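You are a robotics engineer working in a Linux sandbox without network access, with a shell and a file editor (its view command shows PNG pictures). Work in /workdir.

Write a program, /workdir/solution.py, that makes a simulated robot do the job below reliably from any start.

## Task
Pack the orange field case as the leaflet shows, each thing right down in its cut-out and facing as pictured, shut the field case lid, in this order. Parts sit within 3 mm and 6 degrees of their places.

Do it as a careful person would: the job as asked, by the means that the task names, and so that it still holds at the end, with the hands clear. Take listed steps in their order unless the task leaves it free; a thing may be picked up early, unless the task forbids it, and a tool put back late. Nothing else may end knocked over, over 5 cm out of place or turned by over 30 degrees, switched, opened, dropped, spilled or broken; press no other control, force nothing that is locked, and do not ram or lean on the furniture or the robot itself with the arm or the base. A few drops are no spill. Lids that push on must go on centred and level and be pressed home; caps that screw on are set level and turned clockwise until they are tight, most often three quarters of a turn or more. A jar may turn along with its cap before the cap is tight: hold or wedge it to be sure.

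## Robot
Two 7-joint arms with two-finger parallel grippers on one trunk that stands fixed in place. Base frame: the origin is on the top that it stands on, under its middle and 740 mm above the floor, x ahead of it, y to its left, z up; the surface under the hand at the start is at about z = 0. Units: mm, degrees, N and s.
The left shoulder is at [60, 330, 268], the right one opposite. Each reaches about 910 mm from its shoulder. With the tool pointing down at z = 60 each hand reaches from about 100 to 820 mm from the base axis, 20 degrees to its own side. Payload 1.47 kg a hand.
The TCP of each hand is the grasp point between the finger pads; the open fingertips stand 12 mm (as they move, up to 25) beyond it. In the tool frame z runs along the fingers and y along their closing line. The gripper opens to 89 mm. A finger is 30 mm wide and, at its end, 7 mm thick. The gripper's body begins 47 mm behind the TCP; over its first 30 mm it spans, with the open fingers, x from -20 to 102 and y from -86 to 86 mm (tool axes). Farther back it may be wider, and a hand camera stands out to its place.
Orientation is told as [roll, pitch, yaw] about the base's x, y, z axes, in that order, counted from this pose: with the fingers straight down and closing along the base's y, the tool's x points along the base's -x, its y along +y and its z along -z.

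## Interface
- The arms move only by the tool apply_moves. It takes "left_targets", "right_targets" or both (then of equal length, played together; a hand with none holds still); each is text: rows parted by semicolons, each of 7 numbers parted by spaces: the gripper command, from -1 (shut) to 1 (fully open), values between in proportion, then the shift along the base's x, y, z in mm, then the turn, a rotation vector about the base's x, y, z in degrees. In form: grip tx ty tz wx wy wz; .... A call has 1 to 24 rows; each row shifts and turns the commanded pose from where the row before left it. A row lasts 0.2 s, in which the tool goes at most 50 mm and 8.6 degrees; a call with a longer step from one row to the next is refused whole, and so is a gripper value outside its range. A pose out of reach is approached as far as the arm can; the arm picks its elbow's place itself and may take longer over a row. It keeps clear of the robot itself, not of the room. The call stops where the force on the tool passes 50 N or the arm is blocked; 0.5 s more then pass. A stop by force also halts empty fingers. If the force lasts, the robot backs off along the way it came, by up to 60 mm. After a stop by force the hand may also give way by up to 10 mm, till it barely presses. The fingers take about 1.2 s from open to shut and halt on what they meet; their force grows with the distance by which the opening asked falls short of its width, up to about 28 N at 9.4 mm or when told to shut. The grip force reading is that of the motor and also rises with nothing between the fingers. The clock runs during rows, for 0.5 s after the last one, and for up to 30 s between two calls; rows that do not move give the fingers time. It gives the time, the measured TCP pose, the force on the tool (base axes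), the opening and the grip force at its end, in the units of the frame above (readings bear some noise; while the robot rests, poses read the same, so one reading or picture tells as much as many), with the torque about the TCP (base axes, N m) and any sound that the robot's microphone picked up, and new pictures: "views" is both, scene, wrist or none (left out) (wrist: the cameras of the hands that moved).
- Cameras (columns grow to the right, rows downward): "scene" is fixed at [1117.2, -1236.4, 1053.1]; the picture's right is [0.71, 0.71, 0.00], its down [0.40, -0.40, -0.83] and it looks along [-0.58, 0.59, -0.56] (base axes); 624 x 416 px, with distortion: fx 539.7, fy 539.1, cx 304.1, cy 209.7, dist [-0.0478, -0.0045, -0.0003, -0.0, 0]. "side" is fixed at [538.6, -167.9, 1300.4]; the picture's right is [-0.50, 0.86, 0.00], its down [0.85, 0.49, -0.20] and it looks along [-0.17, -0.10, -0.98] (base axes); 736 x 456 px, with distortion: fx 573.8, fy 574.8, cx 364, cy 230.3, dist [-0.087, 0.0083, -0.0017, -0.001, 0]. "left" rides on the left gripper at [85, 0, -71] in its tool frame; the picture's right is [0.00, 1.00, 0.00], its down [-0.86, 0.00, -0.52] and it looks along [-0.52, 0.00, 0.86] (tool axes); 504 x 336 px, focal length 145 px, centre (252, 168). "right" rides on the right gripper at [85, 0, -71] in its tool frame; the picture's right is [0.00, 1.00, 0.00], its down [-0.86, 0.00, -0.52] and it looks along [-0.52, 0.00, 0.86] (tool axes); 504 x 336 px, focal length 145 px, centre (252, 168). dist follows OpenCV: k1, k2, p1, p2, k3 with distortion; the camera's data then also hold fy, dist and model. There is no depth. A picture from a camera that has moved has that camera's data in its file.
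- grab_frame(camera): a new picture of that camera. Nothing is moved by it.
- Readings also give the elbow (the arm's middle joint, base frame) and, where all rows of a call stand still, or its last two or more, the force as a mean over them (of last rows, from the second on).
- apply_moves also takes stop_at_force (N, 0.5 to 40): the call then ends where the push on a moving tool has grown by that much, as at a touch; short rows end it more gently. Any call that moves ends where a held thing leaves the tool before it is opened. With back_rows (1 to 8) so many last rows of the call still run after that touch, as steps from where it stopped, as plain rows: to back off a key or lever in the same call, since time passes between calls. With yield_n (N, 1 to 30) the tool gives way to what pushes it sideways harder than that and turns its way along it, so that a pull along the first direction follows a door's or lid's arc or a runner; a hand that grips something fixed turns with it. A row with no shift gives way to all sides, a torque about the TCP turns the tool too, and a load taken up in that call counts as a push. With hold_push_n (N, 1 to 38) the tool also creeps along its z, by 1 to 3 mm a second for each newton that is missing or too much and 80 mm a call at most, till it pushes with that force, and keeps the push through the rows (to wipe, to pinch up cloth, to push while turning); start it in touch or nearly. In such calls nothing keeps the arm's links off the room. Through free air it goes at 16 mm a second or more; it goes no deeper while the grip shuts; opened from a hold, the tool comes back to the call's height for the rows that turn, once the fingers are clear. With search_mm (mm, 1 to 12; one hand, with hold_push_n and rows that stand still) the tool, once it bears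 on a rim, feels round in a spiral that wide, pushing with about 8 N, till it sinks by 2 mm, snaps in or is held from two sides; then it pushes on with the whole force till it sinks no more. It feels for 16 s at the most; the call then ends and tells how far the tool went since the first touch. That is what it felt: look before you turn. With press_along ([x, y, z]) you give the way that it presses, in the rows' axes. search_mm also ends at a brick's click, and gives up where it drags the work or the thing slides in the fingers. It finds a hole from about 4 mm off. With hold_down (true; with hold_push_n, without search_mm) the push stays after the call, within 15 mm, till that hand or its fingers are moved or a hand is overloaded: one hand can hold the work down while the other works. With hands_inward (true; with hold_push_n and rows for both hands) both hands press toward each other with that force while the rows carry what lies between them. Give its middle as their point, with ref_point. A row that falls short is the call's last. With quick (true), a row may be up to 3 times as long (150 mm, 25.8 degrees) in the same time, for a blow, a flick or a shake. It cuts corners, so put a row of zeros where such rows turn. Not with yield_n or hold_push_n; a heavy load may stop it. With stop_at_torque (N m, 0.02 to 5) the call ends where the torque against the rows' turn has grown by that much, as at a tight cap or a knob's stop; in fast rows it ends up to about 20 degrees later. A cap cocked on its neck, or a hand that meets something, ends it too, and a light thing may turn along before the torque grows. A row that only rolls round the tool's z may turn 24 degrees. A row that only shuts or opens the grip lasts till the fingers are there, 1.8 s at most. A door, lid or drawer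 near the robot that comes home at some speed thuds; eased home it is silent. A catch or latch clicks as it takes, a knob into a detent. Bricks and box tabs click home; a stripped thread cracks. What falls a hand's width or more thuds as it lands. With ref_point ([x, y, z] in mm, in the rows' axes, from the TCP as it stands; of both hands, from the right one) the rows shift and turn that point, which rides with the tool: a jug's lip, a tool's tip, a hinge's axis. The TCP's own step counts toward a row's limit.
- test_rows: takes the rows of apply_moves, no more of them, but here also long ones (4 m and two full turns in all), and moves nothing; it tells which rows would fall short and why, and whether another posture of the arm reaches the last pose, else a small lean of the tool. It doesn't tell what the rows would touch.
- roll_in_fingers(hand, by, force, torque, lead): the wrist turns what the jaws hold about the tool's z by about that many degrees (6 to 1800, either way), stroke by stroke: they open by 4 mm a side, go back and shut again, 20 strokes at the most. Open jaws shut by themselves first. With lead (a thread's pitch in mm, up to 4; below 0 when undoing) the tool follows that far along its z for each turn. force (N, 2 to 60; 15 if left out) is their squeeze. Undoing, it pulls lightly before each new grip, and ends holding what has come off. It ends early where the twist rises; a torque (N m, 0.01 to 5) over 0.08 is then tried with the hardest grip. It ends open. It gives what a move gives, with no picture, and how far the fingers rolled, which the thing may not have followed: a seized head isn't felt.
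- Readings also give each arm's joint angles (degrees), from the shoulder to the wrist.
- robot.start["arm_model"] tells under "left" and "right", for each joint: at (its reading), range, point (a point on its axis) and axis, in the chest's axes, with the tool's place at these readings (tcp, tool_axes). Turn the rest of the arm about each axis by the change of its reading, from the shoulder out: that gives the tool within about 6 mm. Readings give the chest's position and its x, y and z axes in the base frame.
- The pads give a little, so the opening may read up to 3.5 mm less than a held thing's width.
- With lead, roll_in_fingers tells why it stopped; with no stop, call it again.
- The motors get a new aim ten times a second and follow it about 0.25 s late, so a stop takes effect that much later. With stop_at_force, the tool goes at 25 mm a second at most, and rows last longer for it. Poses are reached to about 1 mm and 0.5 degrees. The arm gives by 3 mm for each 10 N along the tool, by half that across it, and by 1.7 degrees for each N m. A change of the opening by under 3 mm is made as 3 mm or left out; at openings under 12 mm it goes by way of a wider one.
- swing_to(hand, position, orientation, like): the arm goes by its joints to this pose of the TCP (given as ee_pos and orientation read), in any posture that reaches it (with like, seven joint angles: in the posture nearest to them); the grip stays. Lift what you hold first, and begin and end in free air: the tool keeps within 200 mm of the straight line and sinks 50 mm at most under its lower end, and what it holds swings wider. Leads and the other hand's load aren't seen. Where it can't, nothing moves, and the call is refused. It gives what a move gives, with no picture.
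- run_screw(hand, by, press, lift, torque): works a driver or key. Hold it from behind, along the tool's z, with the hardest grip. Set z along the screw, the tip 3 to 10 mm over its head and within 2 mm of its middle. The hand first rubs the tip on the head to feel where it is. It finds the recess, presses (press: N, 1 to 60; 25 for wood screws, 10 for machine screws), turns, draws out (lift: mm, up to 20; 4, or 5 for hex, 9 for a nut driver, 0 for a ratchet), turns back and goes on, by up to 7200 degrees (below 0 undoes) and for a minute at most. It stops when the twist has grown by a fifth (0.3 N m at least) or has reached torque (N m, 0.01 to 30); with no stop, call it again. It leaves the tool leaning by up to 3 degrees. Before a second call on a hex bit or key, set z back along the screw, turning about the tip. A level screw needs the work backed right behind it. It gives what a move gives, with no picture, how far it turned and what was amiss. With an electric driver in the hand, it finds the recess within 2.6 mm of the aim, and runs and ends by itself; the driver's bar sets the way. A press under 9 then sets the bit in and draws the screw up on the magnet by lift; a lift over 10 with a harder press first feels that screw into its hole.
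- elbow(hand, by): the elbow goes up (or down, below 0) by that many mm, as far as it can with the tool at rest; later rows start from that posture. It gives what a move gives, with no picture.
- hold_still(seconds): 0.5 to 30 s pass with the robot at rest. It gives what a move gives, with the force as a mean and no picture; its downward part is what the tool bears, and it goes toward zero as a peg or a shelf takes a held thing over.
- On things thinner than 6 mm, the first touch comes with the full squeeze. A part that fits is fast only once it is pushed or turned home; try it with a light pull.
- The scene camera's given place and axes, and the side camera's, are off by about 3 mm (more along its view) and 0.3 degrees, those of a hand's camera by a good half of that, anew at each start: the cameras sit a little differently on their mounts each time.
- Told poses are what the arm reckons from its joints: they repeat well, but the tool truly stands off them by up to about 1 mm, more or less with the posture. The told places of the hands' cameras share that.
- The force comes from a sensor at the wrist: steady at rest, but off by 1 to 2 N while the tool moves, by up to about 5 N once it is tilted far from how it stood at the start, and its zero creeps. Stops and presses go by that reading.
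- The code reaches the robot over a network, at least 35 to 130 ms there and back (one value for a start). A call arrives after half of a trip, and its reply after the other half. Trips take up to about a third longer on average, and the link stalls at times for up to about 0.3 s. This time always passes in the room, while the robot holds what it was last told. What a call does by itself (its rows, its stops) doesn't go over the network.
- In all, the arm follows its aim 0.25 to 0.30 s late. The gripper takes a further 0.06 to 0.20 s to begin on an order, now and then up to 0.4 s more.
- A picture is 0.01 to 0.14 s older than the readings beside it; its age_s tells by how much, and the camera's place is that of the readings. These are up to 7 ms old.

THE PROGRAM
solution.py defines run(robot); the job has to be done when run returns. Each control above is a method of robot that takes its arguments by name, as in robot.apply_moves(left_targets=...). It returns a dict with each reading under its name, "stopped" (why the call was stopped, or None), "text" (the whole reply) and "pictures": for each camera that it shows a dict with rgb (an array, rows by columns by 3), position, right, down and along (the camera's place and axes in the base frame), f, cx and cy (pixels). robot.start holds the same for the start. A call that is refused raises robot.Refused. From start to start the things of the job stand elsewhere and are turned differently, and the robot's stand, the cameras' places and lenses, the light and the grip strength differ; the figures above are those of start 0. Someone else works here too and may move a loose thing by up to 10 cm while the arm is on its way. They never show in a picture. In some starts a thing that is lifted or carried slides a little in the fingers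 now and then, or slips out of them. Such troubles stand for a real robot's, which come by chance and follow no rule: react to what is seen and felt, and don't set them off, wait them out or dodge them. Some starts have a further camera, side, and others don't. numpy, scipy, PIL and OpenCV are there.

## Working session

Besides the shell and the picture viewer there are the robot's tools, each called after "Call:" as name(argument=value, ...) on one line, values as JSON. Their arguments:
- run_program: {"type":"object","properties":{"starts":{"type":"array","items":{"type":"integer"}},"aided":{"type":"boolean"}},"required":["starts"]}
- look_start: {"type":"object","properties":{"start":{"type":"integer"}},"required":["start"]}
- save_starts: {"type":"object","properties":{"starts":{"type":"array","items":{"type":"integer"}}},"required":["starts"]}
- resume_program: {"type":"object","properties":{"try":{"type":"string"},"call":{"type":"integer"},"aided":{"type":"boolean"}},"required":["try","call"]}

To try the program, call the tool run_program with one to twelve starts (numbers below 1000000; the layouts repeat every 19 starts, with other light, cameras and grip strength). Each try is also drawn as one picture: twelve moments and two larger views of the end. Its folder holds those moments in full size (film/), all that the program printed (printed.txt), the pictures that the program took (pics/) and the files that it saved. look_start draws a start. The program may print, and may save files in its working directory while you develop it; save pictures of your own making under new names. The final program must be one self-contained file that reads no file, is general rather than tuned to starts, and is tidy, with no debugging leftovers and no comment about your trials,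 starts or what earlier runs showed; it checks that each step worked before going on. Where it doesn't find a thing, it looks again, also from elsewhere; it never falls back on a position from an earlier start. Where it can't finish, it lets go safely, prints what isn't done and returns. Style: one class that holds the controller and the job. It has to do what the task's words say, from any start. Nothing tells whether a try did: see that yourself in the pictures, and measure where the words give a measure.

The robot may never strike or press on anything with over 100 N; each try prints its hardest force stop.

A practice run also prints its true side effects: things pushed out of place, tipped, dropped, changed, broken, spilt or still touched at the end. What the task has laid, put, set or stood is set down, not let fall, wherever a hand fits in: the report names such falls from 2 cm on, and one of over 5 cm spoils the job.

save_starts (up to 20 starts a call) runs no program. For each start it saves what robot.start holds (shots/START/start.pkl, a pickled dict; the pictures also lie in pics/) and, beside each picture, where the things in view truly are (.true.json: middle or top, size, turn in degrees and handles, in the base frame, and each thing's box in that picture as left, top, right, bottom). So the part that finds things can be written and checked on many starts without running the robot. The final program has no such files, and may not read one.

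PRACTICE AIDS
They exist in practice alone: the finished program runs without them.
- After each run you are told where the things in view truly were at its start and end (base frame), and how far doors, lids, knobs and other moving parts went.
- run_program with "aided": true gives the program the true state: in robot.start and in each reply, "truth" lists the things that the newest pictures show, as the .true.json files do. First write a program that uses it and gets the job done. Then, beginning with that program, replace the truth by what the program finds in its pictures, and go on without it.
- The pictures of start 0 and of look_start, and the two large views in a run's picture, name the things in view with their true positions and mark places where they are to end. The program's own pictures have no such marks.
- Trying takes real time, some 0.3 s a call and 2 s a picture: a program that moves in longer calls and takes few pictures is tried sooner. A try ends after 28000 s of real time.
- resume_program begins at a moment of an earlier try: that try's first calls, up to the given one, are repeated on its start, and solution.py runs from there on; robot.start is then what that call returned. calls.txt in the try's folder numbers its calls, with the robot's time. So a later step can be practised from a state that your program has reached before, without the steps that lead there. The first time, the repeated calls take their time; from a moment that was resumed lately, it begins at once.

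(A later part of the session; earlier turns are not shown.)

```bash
        self.follow('right', [raised(self.pose(), 25)], 15)
        raise Setback('the %s does not go into its cut-out' % held.thing.kind)

    def wrench(self):
        return np.array([self.now['right_ft_force'], self.now['right_moment']])

    def lower(self, goal):
        """Lowers the held thing till it bears on something; gives its height above the goal."""
        for force in (4., 6.):
            self.send('right', [(0, 0, -1.5, 0, 0, 0)] * int(((self.pose() @ self.held.pose - goal)[2, 3] + 6) / 1.5 + 1), stop_at_force=force)
            height = (self.pose() @ self.held.pose - goal)[2, 3]
            if height < 1.5 or height > FOAM - FLOOR - 1:
                break
        return height

    def check_case(self, view):
        before = self.case
        for reaches in ((2.5, 1.5), (12, 6, 3, 2, 1.5)):
            share = self.fit_case([view], reaches)
            self.log_case(share, before)
            if share > .4:
                self.carry_packed(before)
                return
            self.case = before
        raise Setback('the case is no longer where it was')

    def carry_packed(self, before):
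        for thing in self.things:
            if thing.slot is not None:
                thing.pose = self.case @ np.linalg.inv(before) @ thing.pose

    def sits(self, kind, pose, slot):
        place = self.place(slot)
        return np.linalg.norm((pose - place)[:3, 3]) < 2.2 and self.same_way(kind, pose, place, 9 if self.models[kind].round else 4)

    def seen_seated(self, thing, slot, views):
        """Whether the pictures show the thing down in its cut-out, the right way round."""
        kind, place = thing.kind, self.place(slot)
        solids = self.occluders(place[:3, 3], [thing], 0.)
        pose, share = self.fit_top(kind, place, views, solids, np.array([3., 3, 0, 0, 0, 3]))
        marks = max(self.mark_score(kind, pose @ frame(axes=axes), views, solids) for axes in self.models[kind].equals)
        self.log_seat(pose, place, share, marks)
        return share > .45 and marks > .1 and self.sits(kind, pose, slot) and self.agreement(kind, pose, views, solids)[0] > .5

    def transfer(self, step):
        if step.hand == 'left':
            self.park('right')
        self.pick(step)
        if step.slot is None:
            self.set_down(step.goal)
        else:
            self.insert(step.slot, step.goal)
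        step.thing.tried = []
        if step.hand == 'left':
            self.park('left')

    def recover(self):
        """Puts back what is held, and frees the hands."""
        if self.held:
            hand, origin = self.held.hand, self.held.origin
            try:
                self.set_down(origin)
            except Setback:
                if self.held:
                    self.feel_to(hand, raised(self.pose(hand), -self.pose(hand)[2, 3]), 4., 2.)
                    self.let_go(12)
        for hand in ('left', 'right'):
            if self.pose(hand)[2, 3] < 150:
                self.feel_to(hand, raised(drawn_back(self.pose(hand), 30), 20), 15.)
        self.grip('right', 89)
        self.try_travel('left', tool_pose(PARKED['left']))

    # ---- The job

    def pack(self, slot):
        """Brings a thing into this cut-out, by way of new grasps if need be."""
        kind, place = LEAFLET[slot][0], self.place(slot)[:3, 3]
        for _ in range(16):
            thing = min((thing for thing in self.loose() if thing.kind == kind),
                        key=lambda thing: -1 if thing.pose is None else np.linalg.norm(thing.pose[:3, 3] - place))
            try:
                self.grip('right', 89)
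                self.inspect(thing)
                seated = self.sits(kind, thing.pose, slot)
                if not seated:
                    step = self.plan(thing, slot) or self.make_room(thing)
                    self.log_step(step)
                    self.transfer(step)
                    seated = step.slot is not None and self.seen_seated(thing, slot, [self.look()])
                if seated:
                    thing.slot, thing.pose = slot, self.place(slot)
                    return
            except Setback as setback:
                print('Trying again, as', setback)
                self.recover()
        raise Setback('the %s could not be packed' % kind)

    def tab_pose(self, angle, lean, deep, forward):
        """The tool's pose on the lid's tab; deep and forward tell where on the pads the tab lies."""
        tab = carry(frame(HINGE, turn(0, -angle, 0)), [(225.5, 0, 16)])[0]
        return self.case @ tool_pose(tab, (0, -lean, 180)) @ frame((15 - forward, 0, deep - fingertip(48)))

    def swing_lid(self, angles, hold):
        """Carries the tab along its arc, giving way to what pulls along the lid or its hinge."""
        idle, give = self.wrench()[0], np.zeros(6)
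        self.grip('right', 0)
        if abs(self.now['right_gripper_width'] - 48) > 5:
            raise Setback("the fingers did not close on the lid's tab")
        for angle in angles:
            goal = moved(self.tab_pose(angle, *hold), give)
            if not (self.follow('right', [goal], 12) if angle > 4 else self.feel_to('right', goal, 16., 2.)):
                break
            across = self.case[:3, :3] @ turn(0, -angle, 0)[:, 2]
            force = self.wrench()[0] - idle
            give[:3] += .15 * (force - across * (force @ across))
            self.log_lid(angle, force, give)
        return idle

    def shut_lid(self):
        upper, lower = (20, 5, 15), (12, 7, 7)
        self.grip('right', 72)
        self.travel('right', drawn_back(self.tab_pose(LID_OPEN, *upper), 40))
        if not self.feel_to('right', self.tab_pose(LID_OPEN, *upper), 4.):
            raise Setback("the fingers met something on their way to the lid's tab")
        self.settle('right', self.tab_pose(LID_OPEN, *upper))
        self.swing_lid((96, 90, 84), upper)
        self.grip('right', 70)
        self.follow('right', [self.tab_pose(84, *lower)], 12)
        idle = self.swing_lid([*range(78, 0, -6), 3, -1.5], lower)
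        clicked = 'click' in str(self.now['heard'])
        self.log_lid(0, self.wrench()[0] - idle, self.now['heard'])
        self.grip('right', 70)
        self.follow('right', [drawn_back(self.pose(), 80)], 20)

    def run(self):
        self.gave_up_search = False
        self.swing('left', tool_pose(PARKED['left']))
        views = self.find_case()
        self.board = self.case
        self.balance_white(views)
        self.survey(views)
        try:
            for slot in range(len(LEAFLET)):
                self.pack(slot)
            self.shut_lid()
        except Setback as setback:
            print('Not done:', setback)
E
cat > 9_tail.py <<'E'


def run(robot):
    Packer(robot).run()
E
python - <<'E'
s=open('3_see.py').read()
s=s.replace("def climb(self, kind, poses, views, solids, spread, rounds):","def climb(self, kind, poses, views, solids, spread, rounds, axes=np.eye(3)):")
s=s.replace("* np.multiply(spread, .75 ** k)\n","* np.multiply(spread, .75 ** k) @ np.kron(np.eye(2), axes.T)\n")
open('3_see.py','w').write(s)
s=open('4_move.py').read()
s=s.replace(", assume_valid=True","")
open('4_move.py','w').write(s)
E
cat > 8_debug.py <<'E'

    def say(self, *a):
        print('%4.0f' % self.now['time'], *[np.round(x, 2).tolist() if isinstance(x, (np.ndarray, float, np.floating)) else x for x in a])

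    def true(self, kind, near):
        word = {'green box': 'green prop', 'purple box': 'purple', 'red pot': 'red filter', 'teal pot': 'teal', 'pink pot': 'pink'}.get(kind, kind)
        T = [t for t in self.now.get('truth') or [] if word in t['name'] and 'size' in t]
        if not T: return ''
        t = min(T, key=lambda t: np.linalg.norm(np.array(t['centre']) - near))
        return 'TRUE-EST %s y%s T%s' % (np.round(np.array(t['centre']) - near, 1).tolist(), t['yaw'], t.get('tilt'))

    def keep(self, view, tag):
        import pickle
        self.n = getattr(self, 'n', 0) + 1
        d = {k: v for k, v in vars(view).items() if k not in ('shares', 'evidence', 'free')}; d['rgb'] = view.rgb.astype(np.uint8); d['kind'] = None
        pickle.dump(dict(view=d, tag=tag, time=self.now['time'], case=self.case, board=self.board, mount=self.mount, white=self.white, truth=self.now.get('truth'), things=[dict(vars(t)) for t in self.things],
                         held=self.held and {k: (v.kind if k == 'thing' else v) for k, v in vars(self.held).items()}, now={k: v for k, v in self.now.items() if k not in ('pictures', 'text')}), open('v%03d.pkl' % self.n, 'wb'))

    def log_hold(self, tag, view, pose, share):
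        self.say(' ', tag, difference(pose, self.held.pose), share, 'w', self.now['right_gripper_width'], self.true(self.held.thing.kind, (view.tool @ pose)[:3, 3]))

    def log_case(self, share, before):
        self.say('  case', difference(self.case, before)[[0, 1, 5]], share)

    def log_lower(self, height, idle):
        self.say('  lower', height, self.wrench() - idle, 'J', np.round(self.now['right_joint angles']).astype(int).tolist())

    def log_seat(self, pose, place, share, marks):
        self.say('  seat', difference(pose, place)[[0, 1, 5]], share, marks)

    def log_step(self, step):
        self.say('STEP', step.thing.kind, step.hand, 'w', step.width, 'from', (step.start - self.board)[:3, 3].round(), step.start[2, :3], tool_angles(step.start @ step.grasp).round(), 'to',
                 step.slot if step.slot is not None else ((step.goal - self.board)[:3, 3].round().tolist(), step.goal[2, :3].round().tolist()), tool_angles(step.goal @ step.grasp).round(), np.array(self.dbg_m, float))

    def log_lid(self, angle, force, give):
        self.say('  lid', angle, force, give if not isinstance(give, np.ndarray) else give[:3])

    _look, _measure, _send, _search = look, measure, send, search

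    def look(self):
        import sys
        view = self._look(); self.keep(view, sys._getframe(1).f_code.co_name); return view

    def measure(self, thing, views):
        r = self._measure(thing, views); self.dbg_m = self.dbg
        if not all(r): self.say('  measure', thing.kind, r, np.array(self.dbg, float), 'v', self.n)
        return r

    def search(self, kind, views, around, radius):
        r = self._search(kind, views, around, radius)
        if r is None or any(t.slot is not None for t in self.things) or radius < 600: self.say('  search', kind, None if r is None else (r - self.board)[:3, 3].round(), 'v', self.n)
        return r

    def send(self, hand, rows, **options):
        r = self._send(hand, rows, **options)
        if not r and 'as much as was asked' not in self.now['stopped']: self.say('  STOP', self.now['stopped'][:150], self.pose(hand)[:3, 3].round(), np.round(self.now[hand + '_joint angles']))
        return r
E
cat > ../dev/build.sh <<'E'
cd /workdir; cat src/[0-9]_*.py > solution.py; python -m py_compile solution.py
E
sh ../dev/build.sh
cd ../dev; cat > p6.py <<'E'
from rig import *
from multiprocessing import Pool
cv2.setNumThreads(1)
def job(k):
    s=Packer(types.SimpleNamespace(start=START)); s.case,s.mount=CAL[k]; s.board=s.case.copy(); o=[]
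    s.now['left_ee_pos']=PARKED['left']; s.now['left_orientation']=(0,0,180); s.now['right_ee_pos']=PARKED['right']; s.now['right_orientation']=(0,0,180)
    s.things=[Record(kind=a,pose=b,slot=None,tried=[]) for a,b in pickle.load(open('/tmp/things%d.pkl'%k,'rb'))]
    for th in s.things:
        f=s.levelled(th.kind,th.pose)
        if f is not None: th.pose=f
    t0=time.time()
    for slot,(kind,*_) in enumerate(LEAFLET):
        th=min((t for t in s.loose() if t.kind==kind),key=lambda t:np.linalg.norm(t.pose[:3,3]-s.place(slot)[:3,3])); seq=[]
        for n in range(6):
            st=s.plan(th,slot)
            if not st: seq.append('NONE'); break
            a=lambda P:'%d/%d'%tuple(tool_angles(P@st.grasp)[1:].round())
            seq.append('%s%d %s>%s%s'%(st.hand[0],st.width,a(st.start),a(st.goal),'' if st.slot is not None else '@%d,%d'%tuple((st.goal-s.board)[:2,3].round()))); th.pose=st.goal
            if st.slot is not None: break
        th.slot=slot; th.pose=s.place(slot)
        if len(seq)>1 or seq==['NONE']: o.append('   %s: %s'%(kind,'; '.join(seq)))
    return '%d cx%d %.0fs\n'%(k,s.case[0,3].round(-1),time.time()-t0)+''.join(x+'\n' for x in o)
if __name__=='__main__':
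    with Pool(2) as p:
        for r in p.imap(job,eval(sys.argv[1])): print(r,end='')
E
export OMP_NUM_THREADS=1 OPENBLAS_NUM_THREADS=1; python p6.py "range(19)" 2>&1 | tail -90
```

```text
0 cx320 9s
   drone: NONE
1 cx420 13s
   hub: r36 52/97>-38/90@25,-280; r22 -52/180>38/90@25,-280; r22 0/90>0/-90
   camera: r44 0/-115>0/135@75,470; r44 -38/135>52/180@75,470; r28 0/-90>0/90
   red pot: NONE
2 cx420 12s
   hub: r36 0/94>0/90@26,-280; r36 38/90>-52/90@26,-280; r22 -52/180>38/90@26,-280; r22 0/90>0/-90
   teal pot: r28 -38/-180>52/-45@-76,470; r28 0/-120>0/-90
3 cx420 7s
   pink pot: r28 -38/87>52/-45@-75,470; r28 0/-120>0/-90
4 cx370 20s
   drone: r55 0/89>0/135@-75,-470; r55 0/135>0/135@-75,-470; r55 0/135>0/135@-75,-470; r55 0/135>0/135@-75,-470; r55 0/135>0/135@-75,-470; r55 0/135>0/135@-75,-470
5 cx320 12s
   drone: NONE
   green box: r37 38/-176>-52/180@74,330; r22 -52/90>38/-45@-76,470; r22 0/-45>0/-90
   red pot: r28 -38/-180>52/0@-76,470; r28 0/-90>0/-180
6 cx420 9s
   pack: r19 0/177>0/45@-74,-470; r19 0/-135>0/-180
   red pot: r28 -38/86>52/-45@-76,470; r28 0/-120>0/-180
7 cx420 10s
   green box: NONE
8 cx420 5s
   teal pot: r28 -38/94>52/-45@-76,470; r28 0/-120>0/-90
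   pink pot: NONE
9 cx420 6s
   teal pot: r28 -38/89>52/-45@-75,470; r28 0/-120>0/-90
10 cx420 6s
   red pot: r28 -20/-94>-20/-90@-75,280; r28 0/-120>0/-180
   teal pot: NONE
11 cx420 5s
   teal pot: NONE
12 cx320 12s
   drone: NONE
   pack: r19 0/134>0/45@26,-470; r19 0/-135>0/-180
   pack: r19 0/179>0/180@75,-230; r19 0/180>0/-180
13 cx420 12s
   pack: r19 0/163>0/-135@-75,-330; r19 0/45>0/-180
   green box: NONE
14 cx320 7s
   drone: NONE
   teal pot: r28 -38/86>52/-45@-75,470; r28 0/-90>0/-90
15 cx420 5s
   teal pot: NONE
16 cx420 10s
   camera: r44 0/176>0/-90@-75,280; r44 -38/-90>52/135@-75,280; r44 0/-45>0/-180
17 cx370 24s
   drone: r55 0/91>0/135@-77,-470; r55 0/135>0/135@-77,-470; r55 0/135>0/135@-77,-470; r55 0/135>0/135@-77,-470; r55 0/135>0/135@-77,-470; r55 0/135>0/135@-77,-470
   green box: r22 -20/-94>-20/180@-73,470; r22 0/180>0/-90
   camera: r44 0/-162>0/-90@-74,280; r44 -38/-90>52/-45@77,330; r44 0/135>0/180
   pink pot: NONE
18 cx420 5s
   red pot: NONE
```

```bash
cd /workdir; wc -l src/*; cat src/1_head.py src/2_models.py
```

```text
  162 src/1_head.py
  114 src/2_models.py
  369 src/3_see.py
  157 src/4_move.py
   89 src/5_look.py
  101 src/6_plan.py
  260 src/7_job.py
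   57 src/8_debug.py
    4 src/9_tail.py
 1313 total
"""Packs the field case as its leaflet shows and shuts the lid.

Everything is measured with the right hand's camera. Poses are 4 x 4 matrices in the base frame, in mm
and degrees. A thing's own frame has z up and x toward its front; the case's frame lies on the table
under its middle, with x toward the handle.
"""
from types import SimpleNamespace as Record

import cv2
import numpy as np
from scipy.optimize import least_squares
from scipy.spatial.transform import Rotation

# Heights above the table, and the case's dimensions.
BOARD, FLOOR, FOAM, RIM = 9., 31., 51., 53.
TRAY, HINGE, LID_OPEN, PLAY = (202.4, 292.4), (-108., 0., 53.), 102., 1.6

# The leaflet, in its order: thing, its cut-out in the case's frame, the way it faces.
LEAFLET = [('drone', -63, -76, -90),
           ('pack', 15, -126, 0), ('pack', 15, -88, 0), ('pack', 15, -50, 0), ('pack', 15, -12, 0),
           ('hub', 81, -70, -90),
           ('green box', -80, 76, -90), ('purple box', -40, 76, -90),
           ('camera', 8, 46, -90), ('checker', 8, 110, -90),
           ('red pot', 66, 34, 0), ('teal pot', 66, 77, 0), ('pink pot', 66, 120, 0)]

# Colours, in light and in shade: hue and its spread, least and most saturation, least and most brightness.
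COLOURS = {'mat': [(144, 14, .22, .65, .08, .55)], 'wood': [(37, 5, .27, .55, .2, 1)], 'orange': [(19, 6, .62, 1, .15, 1)],
           'black': [(0, 180, 0, .4, 0, .27)], 'white': [(0, 180, 0, .1, .42, 1), (40, 10, 0, .17, .6, 1)],
           'grey': [(55, 30, 0, .24, .22, .45)], 'olive': [(120, 22, .1, .21, .3, .85)], 'blue': [(214, 16, .14, .6, .08, 1)], 'green': [(120, 7, .38, .9, .15, .9)],
           'purple': [(274, 14, .22, .8, .1, 1)], 'yellow': [(49, 5, .5, 1, .25, 1)], 'teal': [(178, 10, .25, .9, .12, .9)],
           'red': [(2, 5, .4, 1, .5, 1), (4, 6, .76, 1, .1, .5)], 'pink': [(336, 12, .15, .6, .25, 1), (356, 10, .35, .64, .15, .45)]}

# Things: size, how well their colour holds on their walls, and the patches on their tops, the flat top itself
# first (colour, x, y, z, length, width, turn; a turn of None is a disc).
PROPELLER = [('white', 21.05, 1, 18.7, 32.7, 7.4, 4), ('white', -21.05, -1, 18.7, 32.7, 7.4, 4), ('white', 0, 0, 18.6, 5.4, 5.4, None)]
THINGS = {
    'drone': ((120, 55, 38), 0, [('olive', -2.8, 0, 13.5, 109.5, 32, 0), ('black', -17.9, 20.9, 15.7, 51.5, 9, 0),
                                 ('black', -17.9, -20.9, 15.7, 51.5, 9, 0), ('white', -8.1, 0, 17.8, 75.2, 17.3, 0)]),
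    'pack': ((74, 19, 35), .5, [('blue', .4, 0, 16.7, 73.6, 18, 0), ('text', -13, 0, 17.5, 34, 7, 0), ('white', 32.6, 0, 17.6, 9.1, 11.9, 0)]),
    'hub': ((96, 22, 36), 0, [('white', 0, 0, 17.1, 93.9, 20, 0)] + [('black', x, 0, 18, 11.6, 4.7, 0) for x in (-33, -11, 11, 33)]),
    'camera': ((44, 28, 41), 0, [('white', 0, 0, 15.6, 43.6, 27.7, 0), ('black', 8.9, 0, 18.8, 18, 18, None), ('red', -12.1, 0, 17.9, 6.4, 6.4, None)]),
    'checker': ((52, 26, 36), .5, [('yellow', 0, 0, 16.8, 51.7, 25.7, 0), ('black', -17, 0, 18.4, 7.4, 7.4, None), ('olive', 7, 0, 18, 30, 16, 0)]),
    **{colour + ' box': ((104, 22, 37), .5, [(colour, 0, 0, 17.9, 103, 21.2, 0)] + PROPELLER) for colour in ('green', 'purple')},
    **{colour + ' pot': ((28, 28, 38), .5, [(colour, 0, 0, 18.4, 27.4, 27.4, None), ('text', 0, 0, 19, 18, 6, 0)]) for colour in ('red', 'teal', 'pink')}}

# Where the hands wait, and the places (x, y and height in the board's frame) from which the table is searched.
PARKED = {'left': (300, 420, 420), 'right': (480, -300, 400)}
CASE_VIEWS = [(10, 0, 200, 180), (20, 40, 120, 260), (20, -40, 120, 100), (-20, 0, 110, 180)]
TABLE_VIEWS = [(90, -150), (90, -380), (-60, -400), (-50, -270), (20, 0), (90, 110), (60, 330), (-70, 400), (-60, 270)]

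DOWN = np.diag([-1., 1., -1.])


def turn(*vector):
    return Rotation.from_rotvec(np.array(vector, float), degrees=True).as_matrix()


def frame(position=(0, 0, 0), axes=np.eye(3)):
    pose = np.eye(4)
    pose[:3, :3], pose[:3, 3] = axes, position
    return pose


def nudge(change):
    """Poses from rows of a shift and a rotation vector."""
    change = np.asarray(change, float)
    pose = np.tile(np.eye(4), change.shape[:-1] + (1, 1))
    axes = Rotation.from_rotvec(change[..., 3:].reshape(-1, 3), degrees=True).as_matrix()
    pose[..., :3, :3], pose[..., :3, 3] = axes.reshape(change.shape[:-1] + (3, 3)), change[..., :3]
    return pose


def moved(pose, change):
    """The pose shifted along, and turned on the spot about, the base's axes."""
    step = nudge(change)
    result = step @ pose
    result[..., :3, 3] = pose[..., :3, 3] + step[..., :3, 3]
    return result


def difference(pose, origin):
    """The change that moves origin to pose."""
    twist = Rotation.from_matrix(pose[:3, :3] @ origin[:3, :3].T).as_rotvec(degrees=True)
    return np.r_[pose[:3, 3] - origin[:3, 3], twist]


def tool_pose(position, angles=(0, 0, 180)):
    return frame(position, Rotation.from_euler('xyz', angles, degrees=True).as_matrix() @ DOWN)


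def tool_angles(pose):
    return Rotation.from_matrix(pose[:3, :3] @ DOWN).as_euler('xyz', degrees=True)


def aim(pose, vectors):
    return np.asarray(vectors) @ np.swapaxes(pose[..., :3, :3], -1, -2)


def carry(pose, points):
    return aim(pose, points) + pose[..., None, :3, 3]


def lattice(xs, ys, zs):
    return np.stack(np.meshgrid(xs, ys, zs, indexing='ij'), -1).reshape(-1, 3).astype(float)


def unit(vectors):
    return vectors / (np.linalg.norm(vectors, axis=-1, keepdims=True) + 1e-12)


def raised(pose, height):
    return frame((0, 0, height)) @ pose


def drawn_back(tool, distance):
    return tool @ frame((0, 0, -distance))


def fingertip(opening):
    """How far the fingertips stand beyond the TCP."""
    return np.sqrt(55 ** 2 - (opening / 2 - 9) ** 2) - 30


def outline(length, width, disc, step, corner):
    """Points on the border of a rectangle or disc, with their outward directions."""
    if disc:
        angles = np.linspace(0, 2 * np.pi, max(8, int(np.pi * length / step)), endpoint=False)
        normals = np.c_[np.cos(angles), np.sin(angles), 0 * angles]
        return normals * length / 2, normals
    points, normals = [], []
    for normal in np.array([(1., 0, 0), (-1, 0, 0), (0, 1, 0), (0, -1, 0)]):
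        out, along = (length, width) if normal[0] else (width, length)
        reach = max(along / 2 - corner, along / 6)
        for place in np.linspace(-reach, reach, max(2, int(along / step))):
            points.append(normal * out / 2 + place * np.cross(normal, (0, 0, 1)))
            normals.append(normal)
    return np.array(points), np.array(normals)


def sample(image, pixels, mode=cv2.INTER_LINEAR):
    flat = pixels.reshape(-1, 2).astype(np.float32)
    values = cv2.remap(image, np.resize(flat, (len(flat) // 1024 + 1, 1024, 2)), None, mode)
    return values.reshape(-1, *image.shape[2:])[:len(flat)].reshape(pixels.shape[:-1] + image.shape[2:])


class Setback(Exception):
    """A step did not work out."""


class Packer:
    def __init__(self, robot):
        self.robot = robot
        self.now = dict(robot.start)
        self.arms = robot.start['arm_model']
        self.random = np.random.default_rng(0)
        self.opening = {'left': 89., 'right': 89.}
        self.mount, self.white = np.eye(4), np.ones(3, np.float32)
        self.case = self.board = None
        self.things = [Record(kind=kind, pose=None, slot=None, tried=[]) for kind, *_ in LEAFLET]
        self.held = None
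        self.models = {kind: self.model(kind) for kind in THINGS}

    # ---- What the things and the case look like

    def model(self, kind):
        size, walls, marks = THINGS[kind]
        model = Record(half=np.divide(size, 2), colour=marks[0][0], walls=walls, marks=marks, round=kind.endswith('pot'))
        self.add_skin(model)
        self.add_top(model)
        self.add_grasps(model)
        flips = [turn(0, 0, 0), turn(180, 0, 0)]
        model.lookalikes = [flip @ turn(0, 0, yaw) for flip in flips for yaw in (range(0, 180, 30) if model.round else (0, 180))]
        two_ways = kind == 'hub' or kind.endswith('box')
        model.equals = [turn(0, 0, yaw) for yaw in (range(0, 360, 15) if model.round else (0, 180) if two_ways else (0,))]
        lying = [(90, 0, 0)] if model.round else [(90, 0, 0), (-90, 0, 0), (0, 90, 0), (0, -90, 0)]
        model.rests = [turn(*vector) for vector in [(0, 0, 0)] + lying]
        return model

    def add_skin(self, model):
        """Points all over the thing, with their normals, areas and colours."""
        size, parts = 2 * model.half, []
        step = np.sqrt(size @ np.roll(size, 1) / 300)
        for normal in np.r_[np.eye(3), -np.eye(3)]:
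            counts = np.where(normal, 1, np.ceil(size / step / (.6 if normal[2] > 0 else 1))).astype(int)
            face = lattice(*[(np.arange(n) + .5) * 2 / n - 1 for n in counts]) + normal
            face += self.random.uniform(-.5, .5, face.shape) / counts * (normal == 0)
            area, outward = np.prod(np.where(normal, 1, size / counts)), np.tile(normal, (len(face), 1))
            if model.round and normal[2]:
                face, outward = (part[np.hypot(*face[:, :2].T) < 1] for part in (face, outward))
            elif model.round:
                outward = unit(face * (1, 1, 0))
                face[:, :2], area = outward[:, :2], area * np.pi / 4
            parts.append((face * model.half, outward, np.full(len(face), area)))
        model.points, model.normals, model.areas = (np.concatenate(part) for part in zip(*parts))
        model.points[:, 2] = np.minimum(model.points[:, 2], model.marks[0][3])
        model.palette = list(dict.fromkeys(mark[0] for mark in model.marks))
        model.colours = np.zeros(len(model.points), int)
        known = model.normals[:, 2] <= 0
        for mark in model.marks:
            on_mark = (model.normals[:, 2] > 0) & self.covers(mark, model.points)
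            known[on_mark], model.colours[on_mark], model.points[on_mark, 2] = True, model.palette.index(mark[0]), mark[3]
        model.areas *= known

    def add_top(self, model):
        """The outlines on the thing's top, and its pattern of light and dark marks."""
        parts = []
        for k, (colour, x, y, z, length, width, angle) in enumerate(model.marks):
            if colour != 'text':
                points, normals = outline(length, width, angle is None, 3, 2.5)
                pose = frame((x, y, z), turn(0, 0, angle or 0))
                parts.append((carry(pose, points), aim(pose, normals), np.full(len(points), min(k, 1))))
        model.edges = [np.concatenate(part) for part in zip(*parts)]
        xs, ys = (np.arange(-half, half + 1) for half in np.ceil(model.half[:2] * (.85 if model.round else 1)))
        model.face = lattice(xs, ys, [model.marks[-1][3]]).reshape(len(xs), len(ys), 3)
        pattern = sum(self.covers(mark, model.face) * (-1. if mark[0] in ('black', 'red') else 1.) for mark in model.marks[1:])
        model.pattern = cv2.GaussianBlur(np.float32(pattern), (0, 0), 1)[3:-3, 3:-3]

    def add_grasps(self, model):
        """Tool poses in the thing's frame: square to a face or slanting over an edge, in the middle or near an end."""
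        grasps, half = [], model.half
        for across in [1] if model.round else np.flatnonzero(half < 38):
            plane = np.delete(np.eye(3), across, 0)
            lengthwise = plane[(plane @ half).argmax()]
            for angle in np.add.outer((0, 90, 180, 270), (0, 20, 38, 52, 70)).ravel():
                out = np.round((np.cos(np.radians(angle)), np.sin(np.radians(angle))), 9) @ plane
                depth, reach = abs(out) @ half, lengthwise @ half - 18
                tip = np.sign(out) * np.maximum(13.5 - half, 0) if angle % 90 else out * (depth - np.clip(2 * depth - 23, 12, 18))
                for shift in (0, -reach, reach) if reach > 12 and abs(out @ lengthwise) < .9 else (0,):
                    for closing in np.outer((1, -1), np.eye(3)[across]):
                        tool = frame(tip + shift * lengthwise + out * fingertip(2 * half[across]), np.c_[np.cross(out, closing), closing, -out])
                        if self.gaps(carry(tool, self.body_points()), [(np.eye(4), half)]).min() > 6:
                            grasps.append((tool, 2 * half[across], abs(shift) / 20 + (0, 0, 2)[across] + 2 * (half[across] > 30),
                                           out[2] == 1 and shift == 0 and half[across] < 30))
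        model.grasps, model.widths, model.dislike, model.inserting = (np.array(part) for part in zip(*grasps))

    @staticmethod
    def covers(mark, points):
        _, x, y, _, length, width, angle = mark
        local = abs((points - (x, y, 0)) @ turn(0, 0, angle or 0))[..., :2] / (length / 2, width / 2)
        return np.linalg.norm(local, 2 if angle is None else np.inf, axis=-1) < 1

    def place(self, slot):
        """The pose of the thing that sits in this cut-out."""
        kind, x, y, yaw = LEAFLET[slot]
        return self.case @ frame((x, y, FLOOR + self.models[kind].half[2]), turn(0, 0, yaw))

    def case_edges(self):
        """The tray's inner rim and the rims of the cut-outs, each point with its cut-out's number or -1."""
        points, normals = outline(*TRAY, False, 5, 12)
        parts = [(points + (0, 0, RIM), normals, np.full(len(points), -1))]
        for slot, (kind, x, y, yaw) in enumerate(LEAFLET):
            model = self.models[kind]
            points, normals = outline(*(2 * model.half[:2] + PLAY), model.round, 5, 4)
            pose = frame((x, y, FOAM), turn(0, 0, yaw))
            parts.append((carry(pose, points), aim(pose, normals), np.full(len(points), slot)))
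        return [np.concatenate(part) for part in zip(*parts)]

    def case_solids(self):
        """Boxes (pose, half size) for the body, the handle and the hollow lid with its tab."""
        lid = self.case @ frame(HINGE, turn(0, -LID_OPEN, 0))
        body = [((0, 0, FOAM / 2), (105, 150, FOAM / 2)), ((117, 0, 24), (12, 56, 12))]
        tray = [((108, 0, 27.5), (105, 150, 4.5)), ((211, 0, 16), (2, 150, 16)), ((5, 0, 16), (2, 150, 16)),
                ((108, 148, 16), (105, 2, 16)), ((108, -148, 16), (105, 2, 16)), ((221, 0, 16), (8, 25, 4))]
        return [(base @ frame(middle), np.array(half, float)) for base, boxes in ((self.case, body), (lid, tray)) for middle, half in boxes]

    def room_solids(self):
        """The robot's bases and pole, and the space in which the leaflet leans."""
        bases = [(frame((60, y, 130)), np.array((62., 62, 130))) for y in (-330, 330)]
        return bases + [(frame((30, 0, 300)), np.array((45., 45, 300))),
                        (self.board @ frame((-330, -385, 90), turn(0, -29, 0)), np.array((83., 245, 170)))]

    def thing_solids(self, but=(), margin=0.):
        but = [*but, self.held and self.held.thing]
        return [(thing.pose, self.models[thing.kind].half + margin) for thing in self.things
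                if thing.pose is not None and not any(thing is other for other in but)]
```

```bash
cd /workdir; cat src/4_move.py src/6_plan.py
```

```text
    # ---- The arms and the room that they need

    def pose(self, hand='right'):
        return tool_pose(self.now[hand + '_ee_pos'], self.now[hand + '_orientation'])

    def forward(self, hand, joints):
        """For rows of joint angles: the tool's poses, and a point on each joint's axis with its direction."""
        arm, points, axes = self.arms[hand], [], []
        pose = np.tile(frame(self.now['chest position'], np.transpose(self.now['chest axes'])), (len(joints), 1, 1))
        for point, axis, angles in zip(np.array(arm['point']), unit(np.array(arm['axis'])), (joints - arm['at']).T):
            points.append(pose[:, :3, :3] @ point + pose[:, :3, 3])
            axes.append(pose[:, :3, :3] @ axis)
            link = nudge(np.outer(angles, np.r_[0, 0, 0, axis]))
            link[:, :3, 3] = point - link[:, :3, :3] @ point
            pose = pose @ link
        return pose @ frame(arm['tcp'], np.transpose(arm['tool_axes'])), np.stack(points, 1), np.stack(axes, 1)

    def inverse(self, hand, poses):
        """Joint angles with the elbow up, the points on the joints' axes, and which poses are within easy reach."""
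        side, free = 1 if hand == 'right' else -1, [0, 1, 3, 4, 5, 6]
        wrist = drawn_back(poses, 250)[:, :3, 3] - self.arms[hand]['point'][0]
        bearing, yaw = np.degrees(np.arctan2(wrist[:, 1], wrist[:, 0])), np.degrees(np.arctan2(-poses[:, 0, 1], poses[:, 1, 1]))
        joints = np.tile([0., 0, 0, 120, 0, 60, 0], (len(poses), 1))
        joints[:, 0], joints[:, 6] = side * bearing, side * ((bearing - yaw) % 360 - 180)
        links, open_ = np.zeros((len(poses), 7, 3)), np.arange(len(poses))
        for _ in range(20):
            if len(open_):
                reached, links[open_], axes = self.forward(hand, joints[open_])
                twist = Rotation.from_matrix(poses[open_, :3, :3] @ reached[:, :3, :3].transpose(0, 2, 1)).as_rotvec()
                error = np.c_[poses[open_, :3, 3] - reached[:, :3, 3], 200 * twist]
                rows = np.concatenate([np.cross(axes, reached[:, None, :3, 3] - links[open_]), 200 * axes], 2)[:, free]
                step = np.degrees(np.linalg.solve(rows @ rows.transpose(0, 2, 1) + 25 * np.eye(6), rows @ error[..., None]))[..., 0]
                joints[np.ix_(open_, free)] += step * np.minimum(1, 25 / (abs(step).max(1, keepdims=True) + 1e-9))
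                open_ = open_[abs(error).max(1) > 1]
        easy = ((joints > (-150, -100, -1, 22, -110, 10, -150)) & (joints < (150, 100, 1, 179, 110, 160, 150))).all(1) & (links[:, 3, 0] > -80)
        easy[open_] = False
        return joints, links, easy

    @staticmethod
    def body_points():
        """Points on the gripper's body and its camera, in the tool's frame."""
        across = [-52, -26, 0, 26, 52]
        camera = [(x, y, z) for x, z in ((50, -85), (70, -78), (86, -69), (102, -60), (115, -83), (90, -100)) for y in (-17, 0, 17)]
        return np.r_[lattice([-27, 0, 27], across, [-47, -65]), lattice([-35, 0, 35], across, [-85, -115, -145]),
                     lattice([-62, -48], [-16, 0, 16], [-80, -102, -125]), camera]

    def hand_points(self, opening):
        tip, half = fingertip(opening), opening / 2
        span, back = (np.interp(opening, [0, 31, 62, 89], values) for values in ([52, 66, 79, 86], [42, 44, 54, 66]))
        profile = [(half + out, tip - behind) for out, behind in ((0, 0), (7, 0), (8, 6), (13, 12), (14, 20), (18, 30), (25, 40), (33, 52))]
        profile += [(span, -back), (span - 10, -back - 25)]
        return np.r_[[(x, side * y, z) for y, z in profile for side in (-1, 1) for x in (-15, -5, 5, 15)], self.body_points()]

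    def obstacles(self, hand, but=()):
        other = self.pose('left' if hand == 'right' else 'right')
        fixed = [(self.board @ frame((0, 0, BOARD / 2)), np.array((140, 390, BOARD / 2))), (other @ frame((30, 0, -140)), np.array((90., 90, 160)))]
        return fixed + self.room_solids() + self.case_solids() + self.thing_solids(but)

    def clearance(self, hand, poses, points, solids):
        """For each tool pose the least gap of the arm and of these points on the tool, -1 out of reach; and the joint angles."""
        joints, gap = np.zeros((len(poses), 7)), np.full(len(poses), -1.)
        for chunk in np.array_split(np.arange(len(poses)), len(poses) // 1000 + 1):
            world = carry(poses[chunk], points)
            gap[chunk] = np.minimum(self.gaps(world, solids, 25.), world[..., 2]).min(1)
        clear = gap > -3
        joints[clear], links, easy = self.inverse(hand, poses[clear])
        share = np.linspace(0, 1, 8)[:, None]
        arm = np.concatenate([links[:, 3:4] * share + links[:, 5:6] * (1 - share), carry(poses[clear], lattice([0], [0], range(-250, -160, 25)))], 1)
        arm_gap = np.minimum(self.gaps(arm, solids, 80.), arm[..., 2]) - np.where(np.arange(arm.shape[1]) < 8, 55, 46)
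        gap[clear] = np.where(easy, np.minimum(gap[clear], arm_gap.min(1, initial=25)), -9)
        return gap, joints

    def between(self, hand, start, end, step):
        """Poses from start to end, about a step apart; the wrist turns the way that its joint allows."""
        ends = []
        for pose in (start, end):
            wrist = drawn_back(pose, 250)[:3, 3] - self.arms[hand]['point'][0]
            angles, bearing = tool_angles(pose), np.degrees(np.arctan2(wrist[1], wrist[0]))
            ends.append(np.r_[pose[:3, 3], angles[:2], bearing + (angles[2] - bearing) % 360])
        change = ends[1] - ends[0]
        count = int(max(np.linalg.norm(change[:3]), 6 * np.linalg.norm(change[3:])) / step) + 1
        return [tool_pose(row[:3], row[3:]) for row in np.linspace(*ends, count + 1)[1:]]

    def route(self, hand, start, goal, points, solids):
        """The corners of a clear way for the tool, as low and as direct as may be, or None."""
        middle = self.case[0, 3]
        for height in (0, 100, 130, 170, 230, 330):
            for lane in (0, middle + 30, middle + 90):
                corners = [start] + [moved(end, [max(lane - end[0, 3], 0), 0, max(height - end[2, 3], 0), 0, 0, 0]) for end in (start, goal)] + [goal]
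                path = np.array([start] + [pose for a, b in zip(corners, corners[1:]) for pose in self.between(hand, a, b, 10)])
                gap, joints = self.clearance(hand, path, points, solids)
                along = np.arange(len(path))
                wanted = np.minimum(np.minimum(gap[0] + along, gap[-1] + along[::-1]) - 3, 9)
                if gap[-1] > 0 and (gap > wanted).all() and abs(np.diff(joints[gap > -3], axis=0)).max(initial=0) < 20:
                    return corners
        return None

    # ---- Moving

    def send(self, hand, rows, **options):
        """Plays rows of a shift and a turn; tells whether they ran to their end."""
        rows = [' '.join('%.3f' % value for value in (self.opening[hand] / 44.5 - 1, *row)) for row in rows]
        for first in range(0, len(rows), 24):
            reply = self.robot.apply_moves(**{hand + '_targets': ';'.join(rows[first:first + 24])}, **options)
            self.now.update(reply, heard=reply.get('heard'))
            if reply['stopped'] and 'left the tool' in reply['stopped'] and self.held:
                self.lose_hold()
            if reply['stopped']:
                return False
        return True

    def follow(self, hand, corners, step=42., **options):
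        path = [self.pose(hand)]
        for corner in corners:
            path += self.between(hand, path[-1], corner, step) + [corner] * (corner is not corners[-1])
        return self.send(hand, [difference(b, a) for a, b in zip(path, path[1:])], **options)

    def feel_to(self, hand, goal, force=6., step=4.):
        """Goes slowly toward the goal; tells whether it got there without a touch."""
        return self.follow(hand, [goal], step, stop_at_force=force)

    def settle(self, hand, goal):
        for _ in range(5):
            error = difference(goal, self.pose(hand))
            if abs(error).max() < .25 or not self.follow(hand, [goal], 5, stop_at_force=6):
                break

    def grip(self, hand, opening):
        self.opening[hand] = min(opening, 89)
        self.send(hand, [np.zeros(6)])

    def tool_points(self, hand):
        """Points on the hand and on what it holds."""
        points = self.hand_points(self.now[hand + '_gripper_width'])
        return np.r_[points, carry(self.held.pose, self.shell(self.held.thing.kind))] if self.held and self.held.hand == hand else points

    def shell(self, kind):
        return lattice(*[np.linspace(-half, half, int(half / 10) + 2) for half in self.models[kind].half])

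    def try_travel(self, hand, goal):
        corners = self.route(hand, self.pose(hand), goal, self.tool_points(hand), self.obstacles(hand))
        if corners and not self.follow(hand, [b for a, b in zip(corners, corners[1:]) if not np.allclose(a, b)]):
            raise Setback('the way was blocked')
        return corners is not None

    def travel(self, hand, goal):
        if not self.try_travel(hand, goal):
            raise Setback('there is no clear way')

    def swing(self, hand, goal):
        """Goes to a pose in free air by the joints, which also brings the elbow back up."""
        like = self.inverse(hand, goal[None])[0][0]
        self.now.update(self.robot.swing_to(hand=hand, position=goal[:3, 3].tolist(), orientation=tool_angles(goal).tolist(), like=like.tolist()))

    def park(self, hand):
        self.travel(hand, tool_pose(PARKED[hand]))

    # ---- Planning

    def grasp_costs(self, thing, hand, poses, spare=12., allowed=True, ways=()):
        """How awkward each grasp is with the thing at each of the poses; infinite where it can't be made.

        The ways are changes of the tool's pose that have to be clear as well."""
        model, solids = self.models[thing.kind], self.obstacles(hand, [thing])
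        tools = poses[:, None] @ model.grasps
        costs = np.full(tools.shape[:2], np.inf)
        upright = (abs(tools[..., 2, 1]) < (.2 if model.round else .6)) & (tools[..., 2, 2] < -.55) & allowed
        for width in np.unique(model.widths):
            chosen, points = upright & (model.widths == width), self.hand_points(min(width + spare, 89))
            gap, joints = self.clearance(hand, tools[chosen], points, solids)
            for way in ways:
                gap = np.minimum(gap, self.clearance(hand, way(tools[chosen]), points, solids)[0])
            awkward = 6 / (np.maximum(gap, 0) + 1) + 4 * (1 + tools[chosen][:, 2, 2]) + (joints[:, 6] / 130) ** 6 + 30 / (joints[:, 3] + 1)
            costs[chosen] = np.where(gap > .5, awkward + 20 / (joints[:, 5] + 1), np.inf)
        return costs + model.dislike + 6 * (hand == 'left')

    def free_places(self, thing):
        """Poses in which the thing may be set down for a new grasp, and how awkward each is."""
        model, solids, poses = self.models[thing.kind], self.thing_solids([thing]) + self.case_solids()[:1], []
        for side in (-1, 1):
            for ys, count in (([230, 280, 330], 2), ([470], 1)):
                spots = carry(self.board, lattice([-75, -25, 25, 75], side * np.array(ys), [25]))
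                worth = self.gaps(spots, solids, 100.) - np.abs(np.linalg.norm(spots[:, :2] - (60, -330), axis=1) - 430) / 20
                for _ in range(count):
                    spot = spots[worth.argmax()]
                    worth[np.linalg.norm(spots - spot, axis=1) < 80] = -99
                    poses += [frame(spot, turn(0, 0, yaw) @ axes) for axes in model.rests for yaw in range(0, 360, 45)]
        poses = np.array(poses)
        poses[:, 2, 3] = self.ground(poses[:, :3, 3]) + self.height(thing.kind, poses)
        room = self.gaps(carry(poses, self.shell(thing.kind)), solids).min(1)
        awkward = 40 / np.maximum(room, 1) + np.linalg.norm(poses[:, :2, 3] - thing.pose[:2, 3], axis=1) / 400 + 3 * (poses[:, 2, 2] < .7)
        return poses[room > 10], awkward[room > 10]

    def plan(self, thing, slot=None, away_from=None):
        """The first move on the cheapest way to the cut-out, or else to a free place away from a point; None if there is none."""
        model, pose = self.models[thing.kind], thing.pose
        if model.round and abs(pose[2, 2]) < .9:
            pose = pose @ frame(axes=turn(0, 0, np.degrees(np.arctan2(pose[2, 1], pose[2, 0]))))
        starts = np.array([pose @ frame(axes=axes) for axes in model.equals])
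        ways = [lambda tools, d=d: drawn_back(tools, d) for d in (20, 45)] + [lambda tools, d=d: raised(tools, d) for d in (20, 45)]
        hands, take = ['right', 'left'], []
        for hand in hands:
            costs = self.grasp_costs(thing, hand, starts, ways=ways)
            for other, tool in thing.tried:
                alike = np.linalg.norm((starts[:, None] @ model.grasps - tool)[..., :3, :] * (20, 20, 20, 1), axis=(2, 3)) < 8
                costs += 8 * alike * (other == hand)
            take.append(costs)
        take, count = np.hstack(take), len(model.grasps)
        goals, ends = np.zeros((0, 4, 4)), np.zeros((0, 2 * count))
        if slot is not None:
            goals = np.array([self.place(slot) @ frame(axes=axes) for axes in model.equals[::6]])
            ends = np.hstack([self.grasp_costs(thing, 'right', goals, 6., model.inserting), np.full((len(goals), count), np.inf)])
        finish = ends.min(0, initial=np.inf)
        step = self.first_move(thing, starts, take, goals, ends, slot, 22.)
        if step:
            return step
        places, awkward = self.free_places(thing)
        needed = ['right'] if np.isfinite(take[:, :count]).any() else hands
        holds = np.hstack([self.grasp_costs(thing, hand, places, allowed=hand in needed) for hand in hands])
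        if slot is None:
            onward = np.where((np.linalg.norm(places[:, :2, 3] - away_from[:2], axis=1) > 170) & (places[:, 2, 2] > .7), 0, 500.)
            onward[np.linalg.norm(places[:, :2, 3] - away_from[:2], axis=1) < 170] = np.inf
            onward += awkward
        else:
            to_go = finish
            for _ in range(4):
                onward = (holds + to_go).min(1) + awkward + 10
                to_go = np.minimum(finish, (holds + onward[:, None]).min(0, initial=np.inf))
        return self.first_move(thing, starts, take, np.r_[goals, places], np.r_[ends, holds + onward[:, None]], slot, np.inf, len(goals))

    def first_move(self, thing, starts, take, goals, ends, slot, limit, final=4):
        """The cheapest pair of a grasp and a place to let go that has a clear way between them."""
        model = self.models[thing.kind]
        total = take.min(0) + ends
        for index in np.argsort(total, axis=None)[:12]:
            goal, column = np.unravel_index(index, total.shape)
            if not total[goal, column] < limit:
                break
            hand, k = ('right', 'left')[column // len(model.grasps)], column % len(model.grasps)
            step = Record(thing=thing, hand=hand, grasp=model.grasps[k], width=model.widths[k], start=starts[take[:, column].argmin()],
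                          goal=goals[goal], slot=slot if goal < final else None)
            points = np.r_[self.hand_points(step.width), carry(np.linalg.inv(step.grasp), self.shell(thing.kind))]
            if self.route(hand, raised(step.start @ step.grasp, 45), raised(step.goal @ step.grasp, 45), points, self.obstacles(hand, [thing])):
                return step
        return None

    def make_room(self, thing):
        """A move that takes a neighbour out of the thing's way."""
        others = [other for other in self.loose() if other is not thing and other.pose is not None]
        gaps = [self.gaps(carry(thing.pose, self.shell(thing.kind)), [(other.pose, self.models[other.kind].half)]).min() for other in others]
        for gap, other in sorted(zip(gaps, others), key=lambda pair: pair[0]):
            if gap < 130:
                self.inspect(other)
                step = self.plan(other, away_from=thing.pose[:3, 3])
                if step:
                    return step
        raise Setback('the %s can not be grasped' % thing.kind)
```

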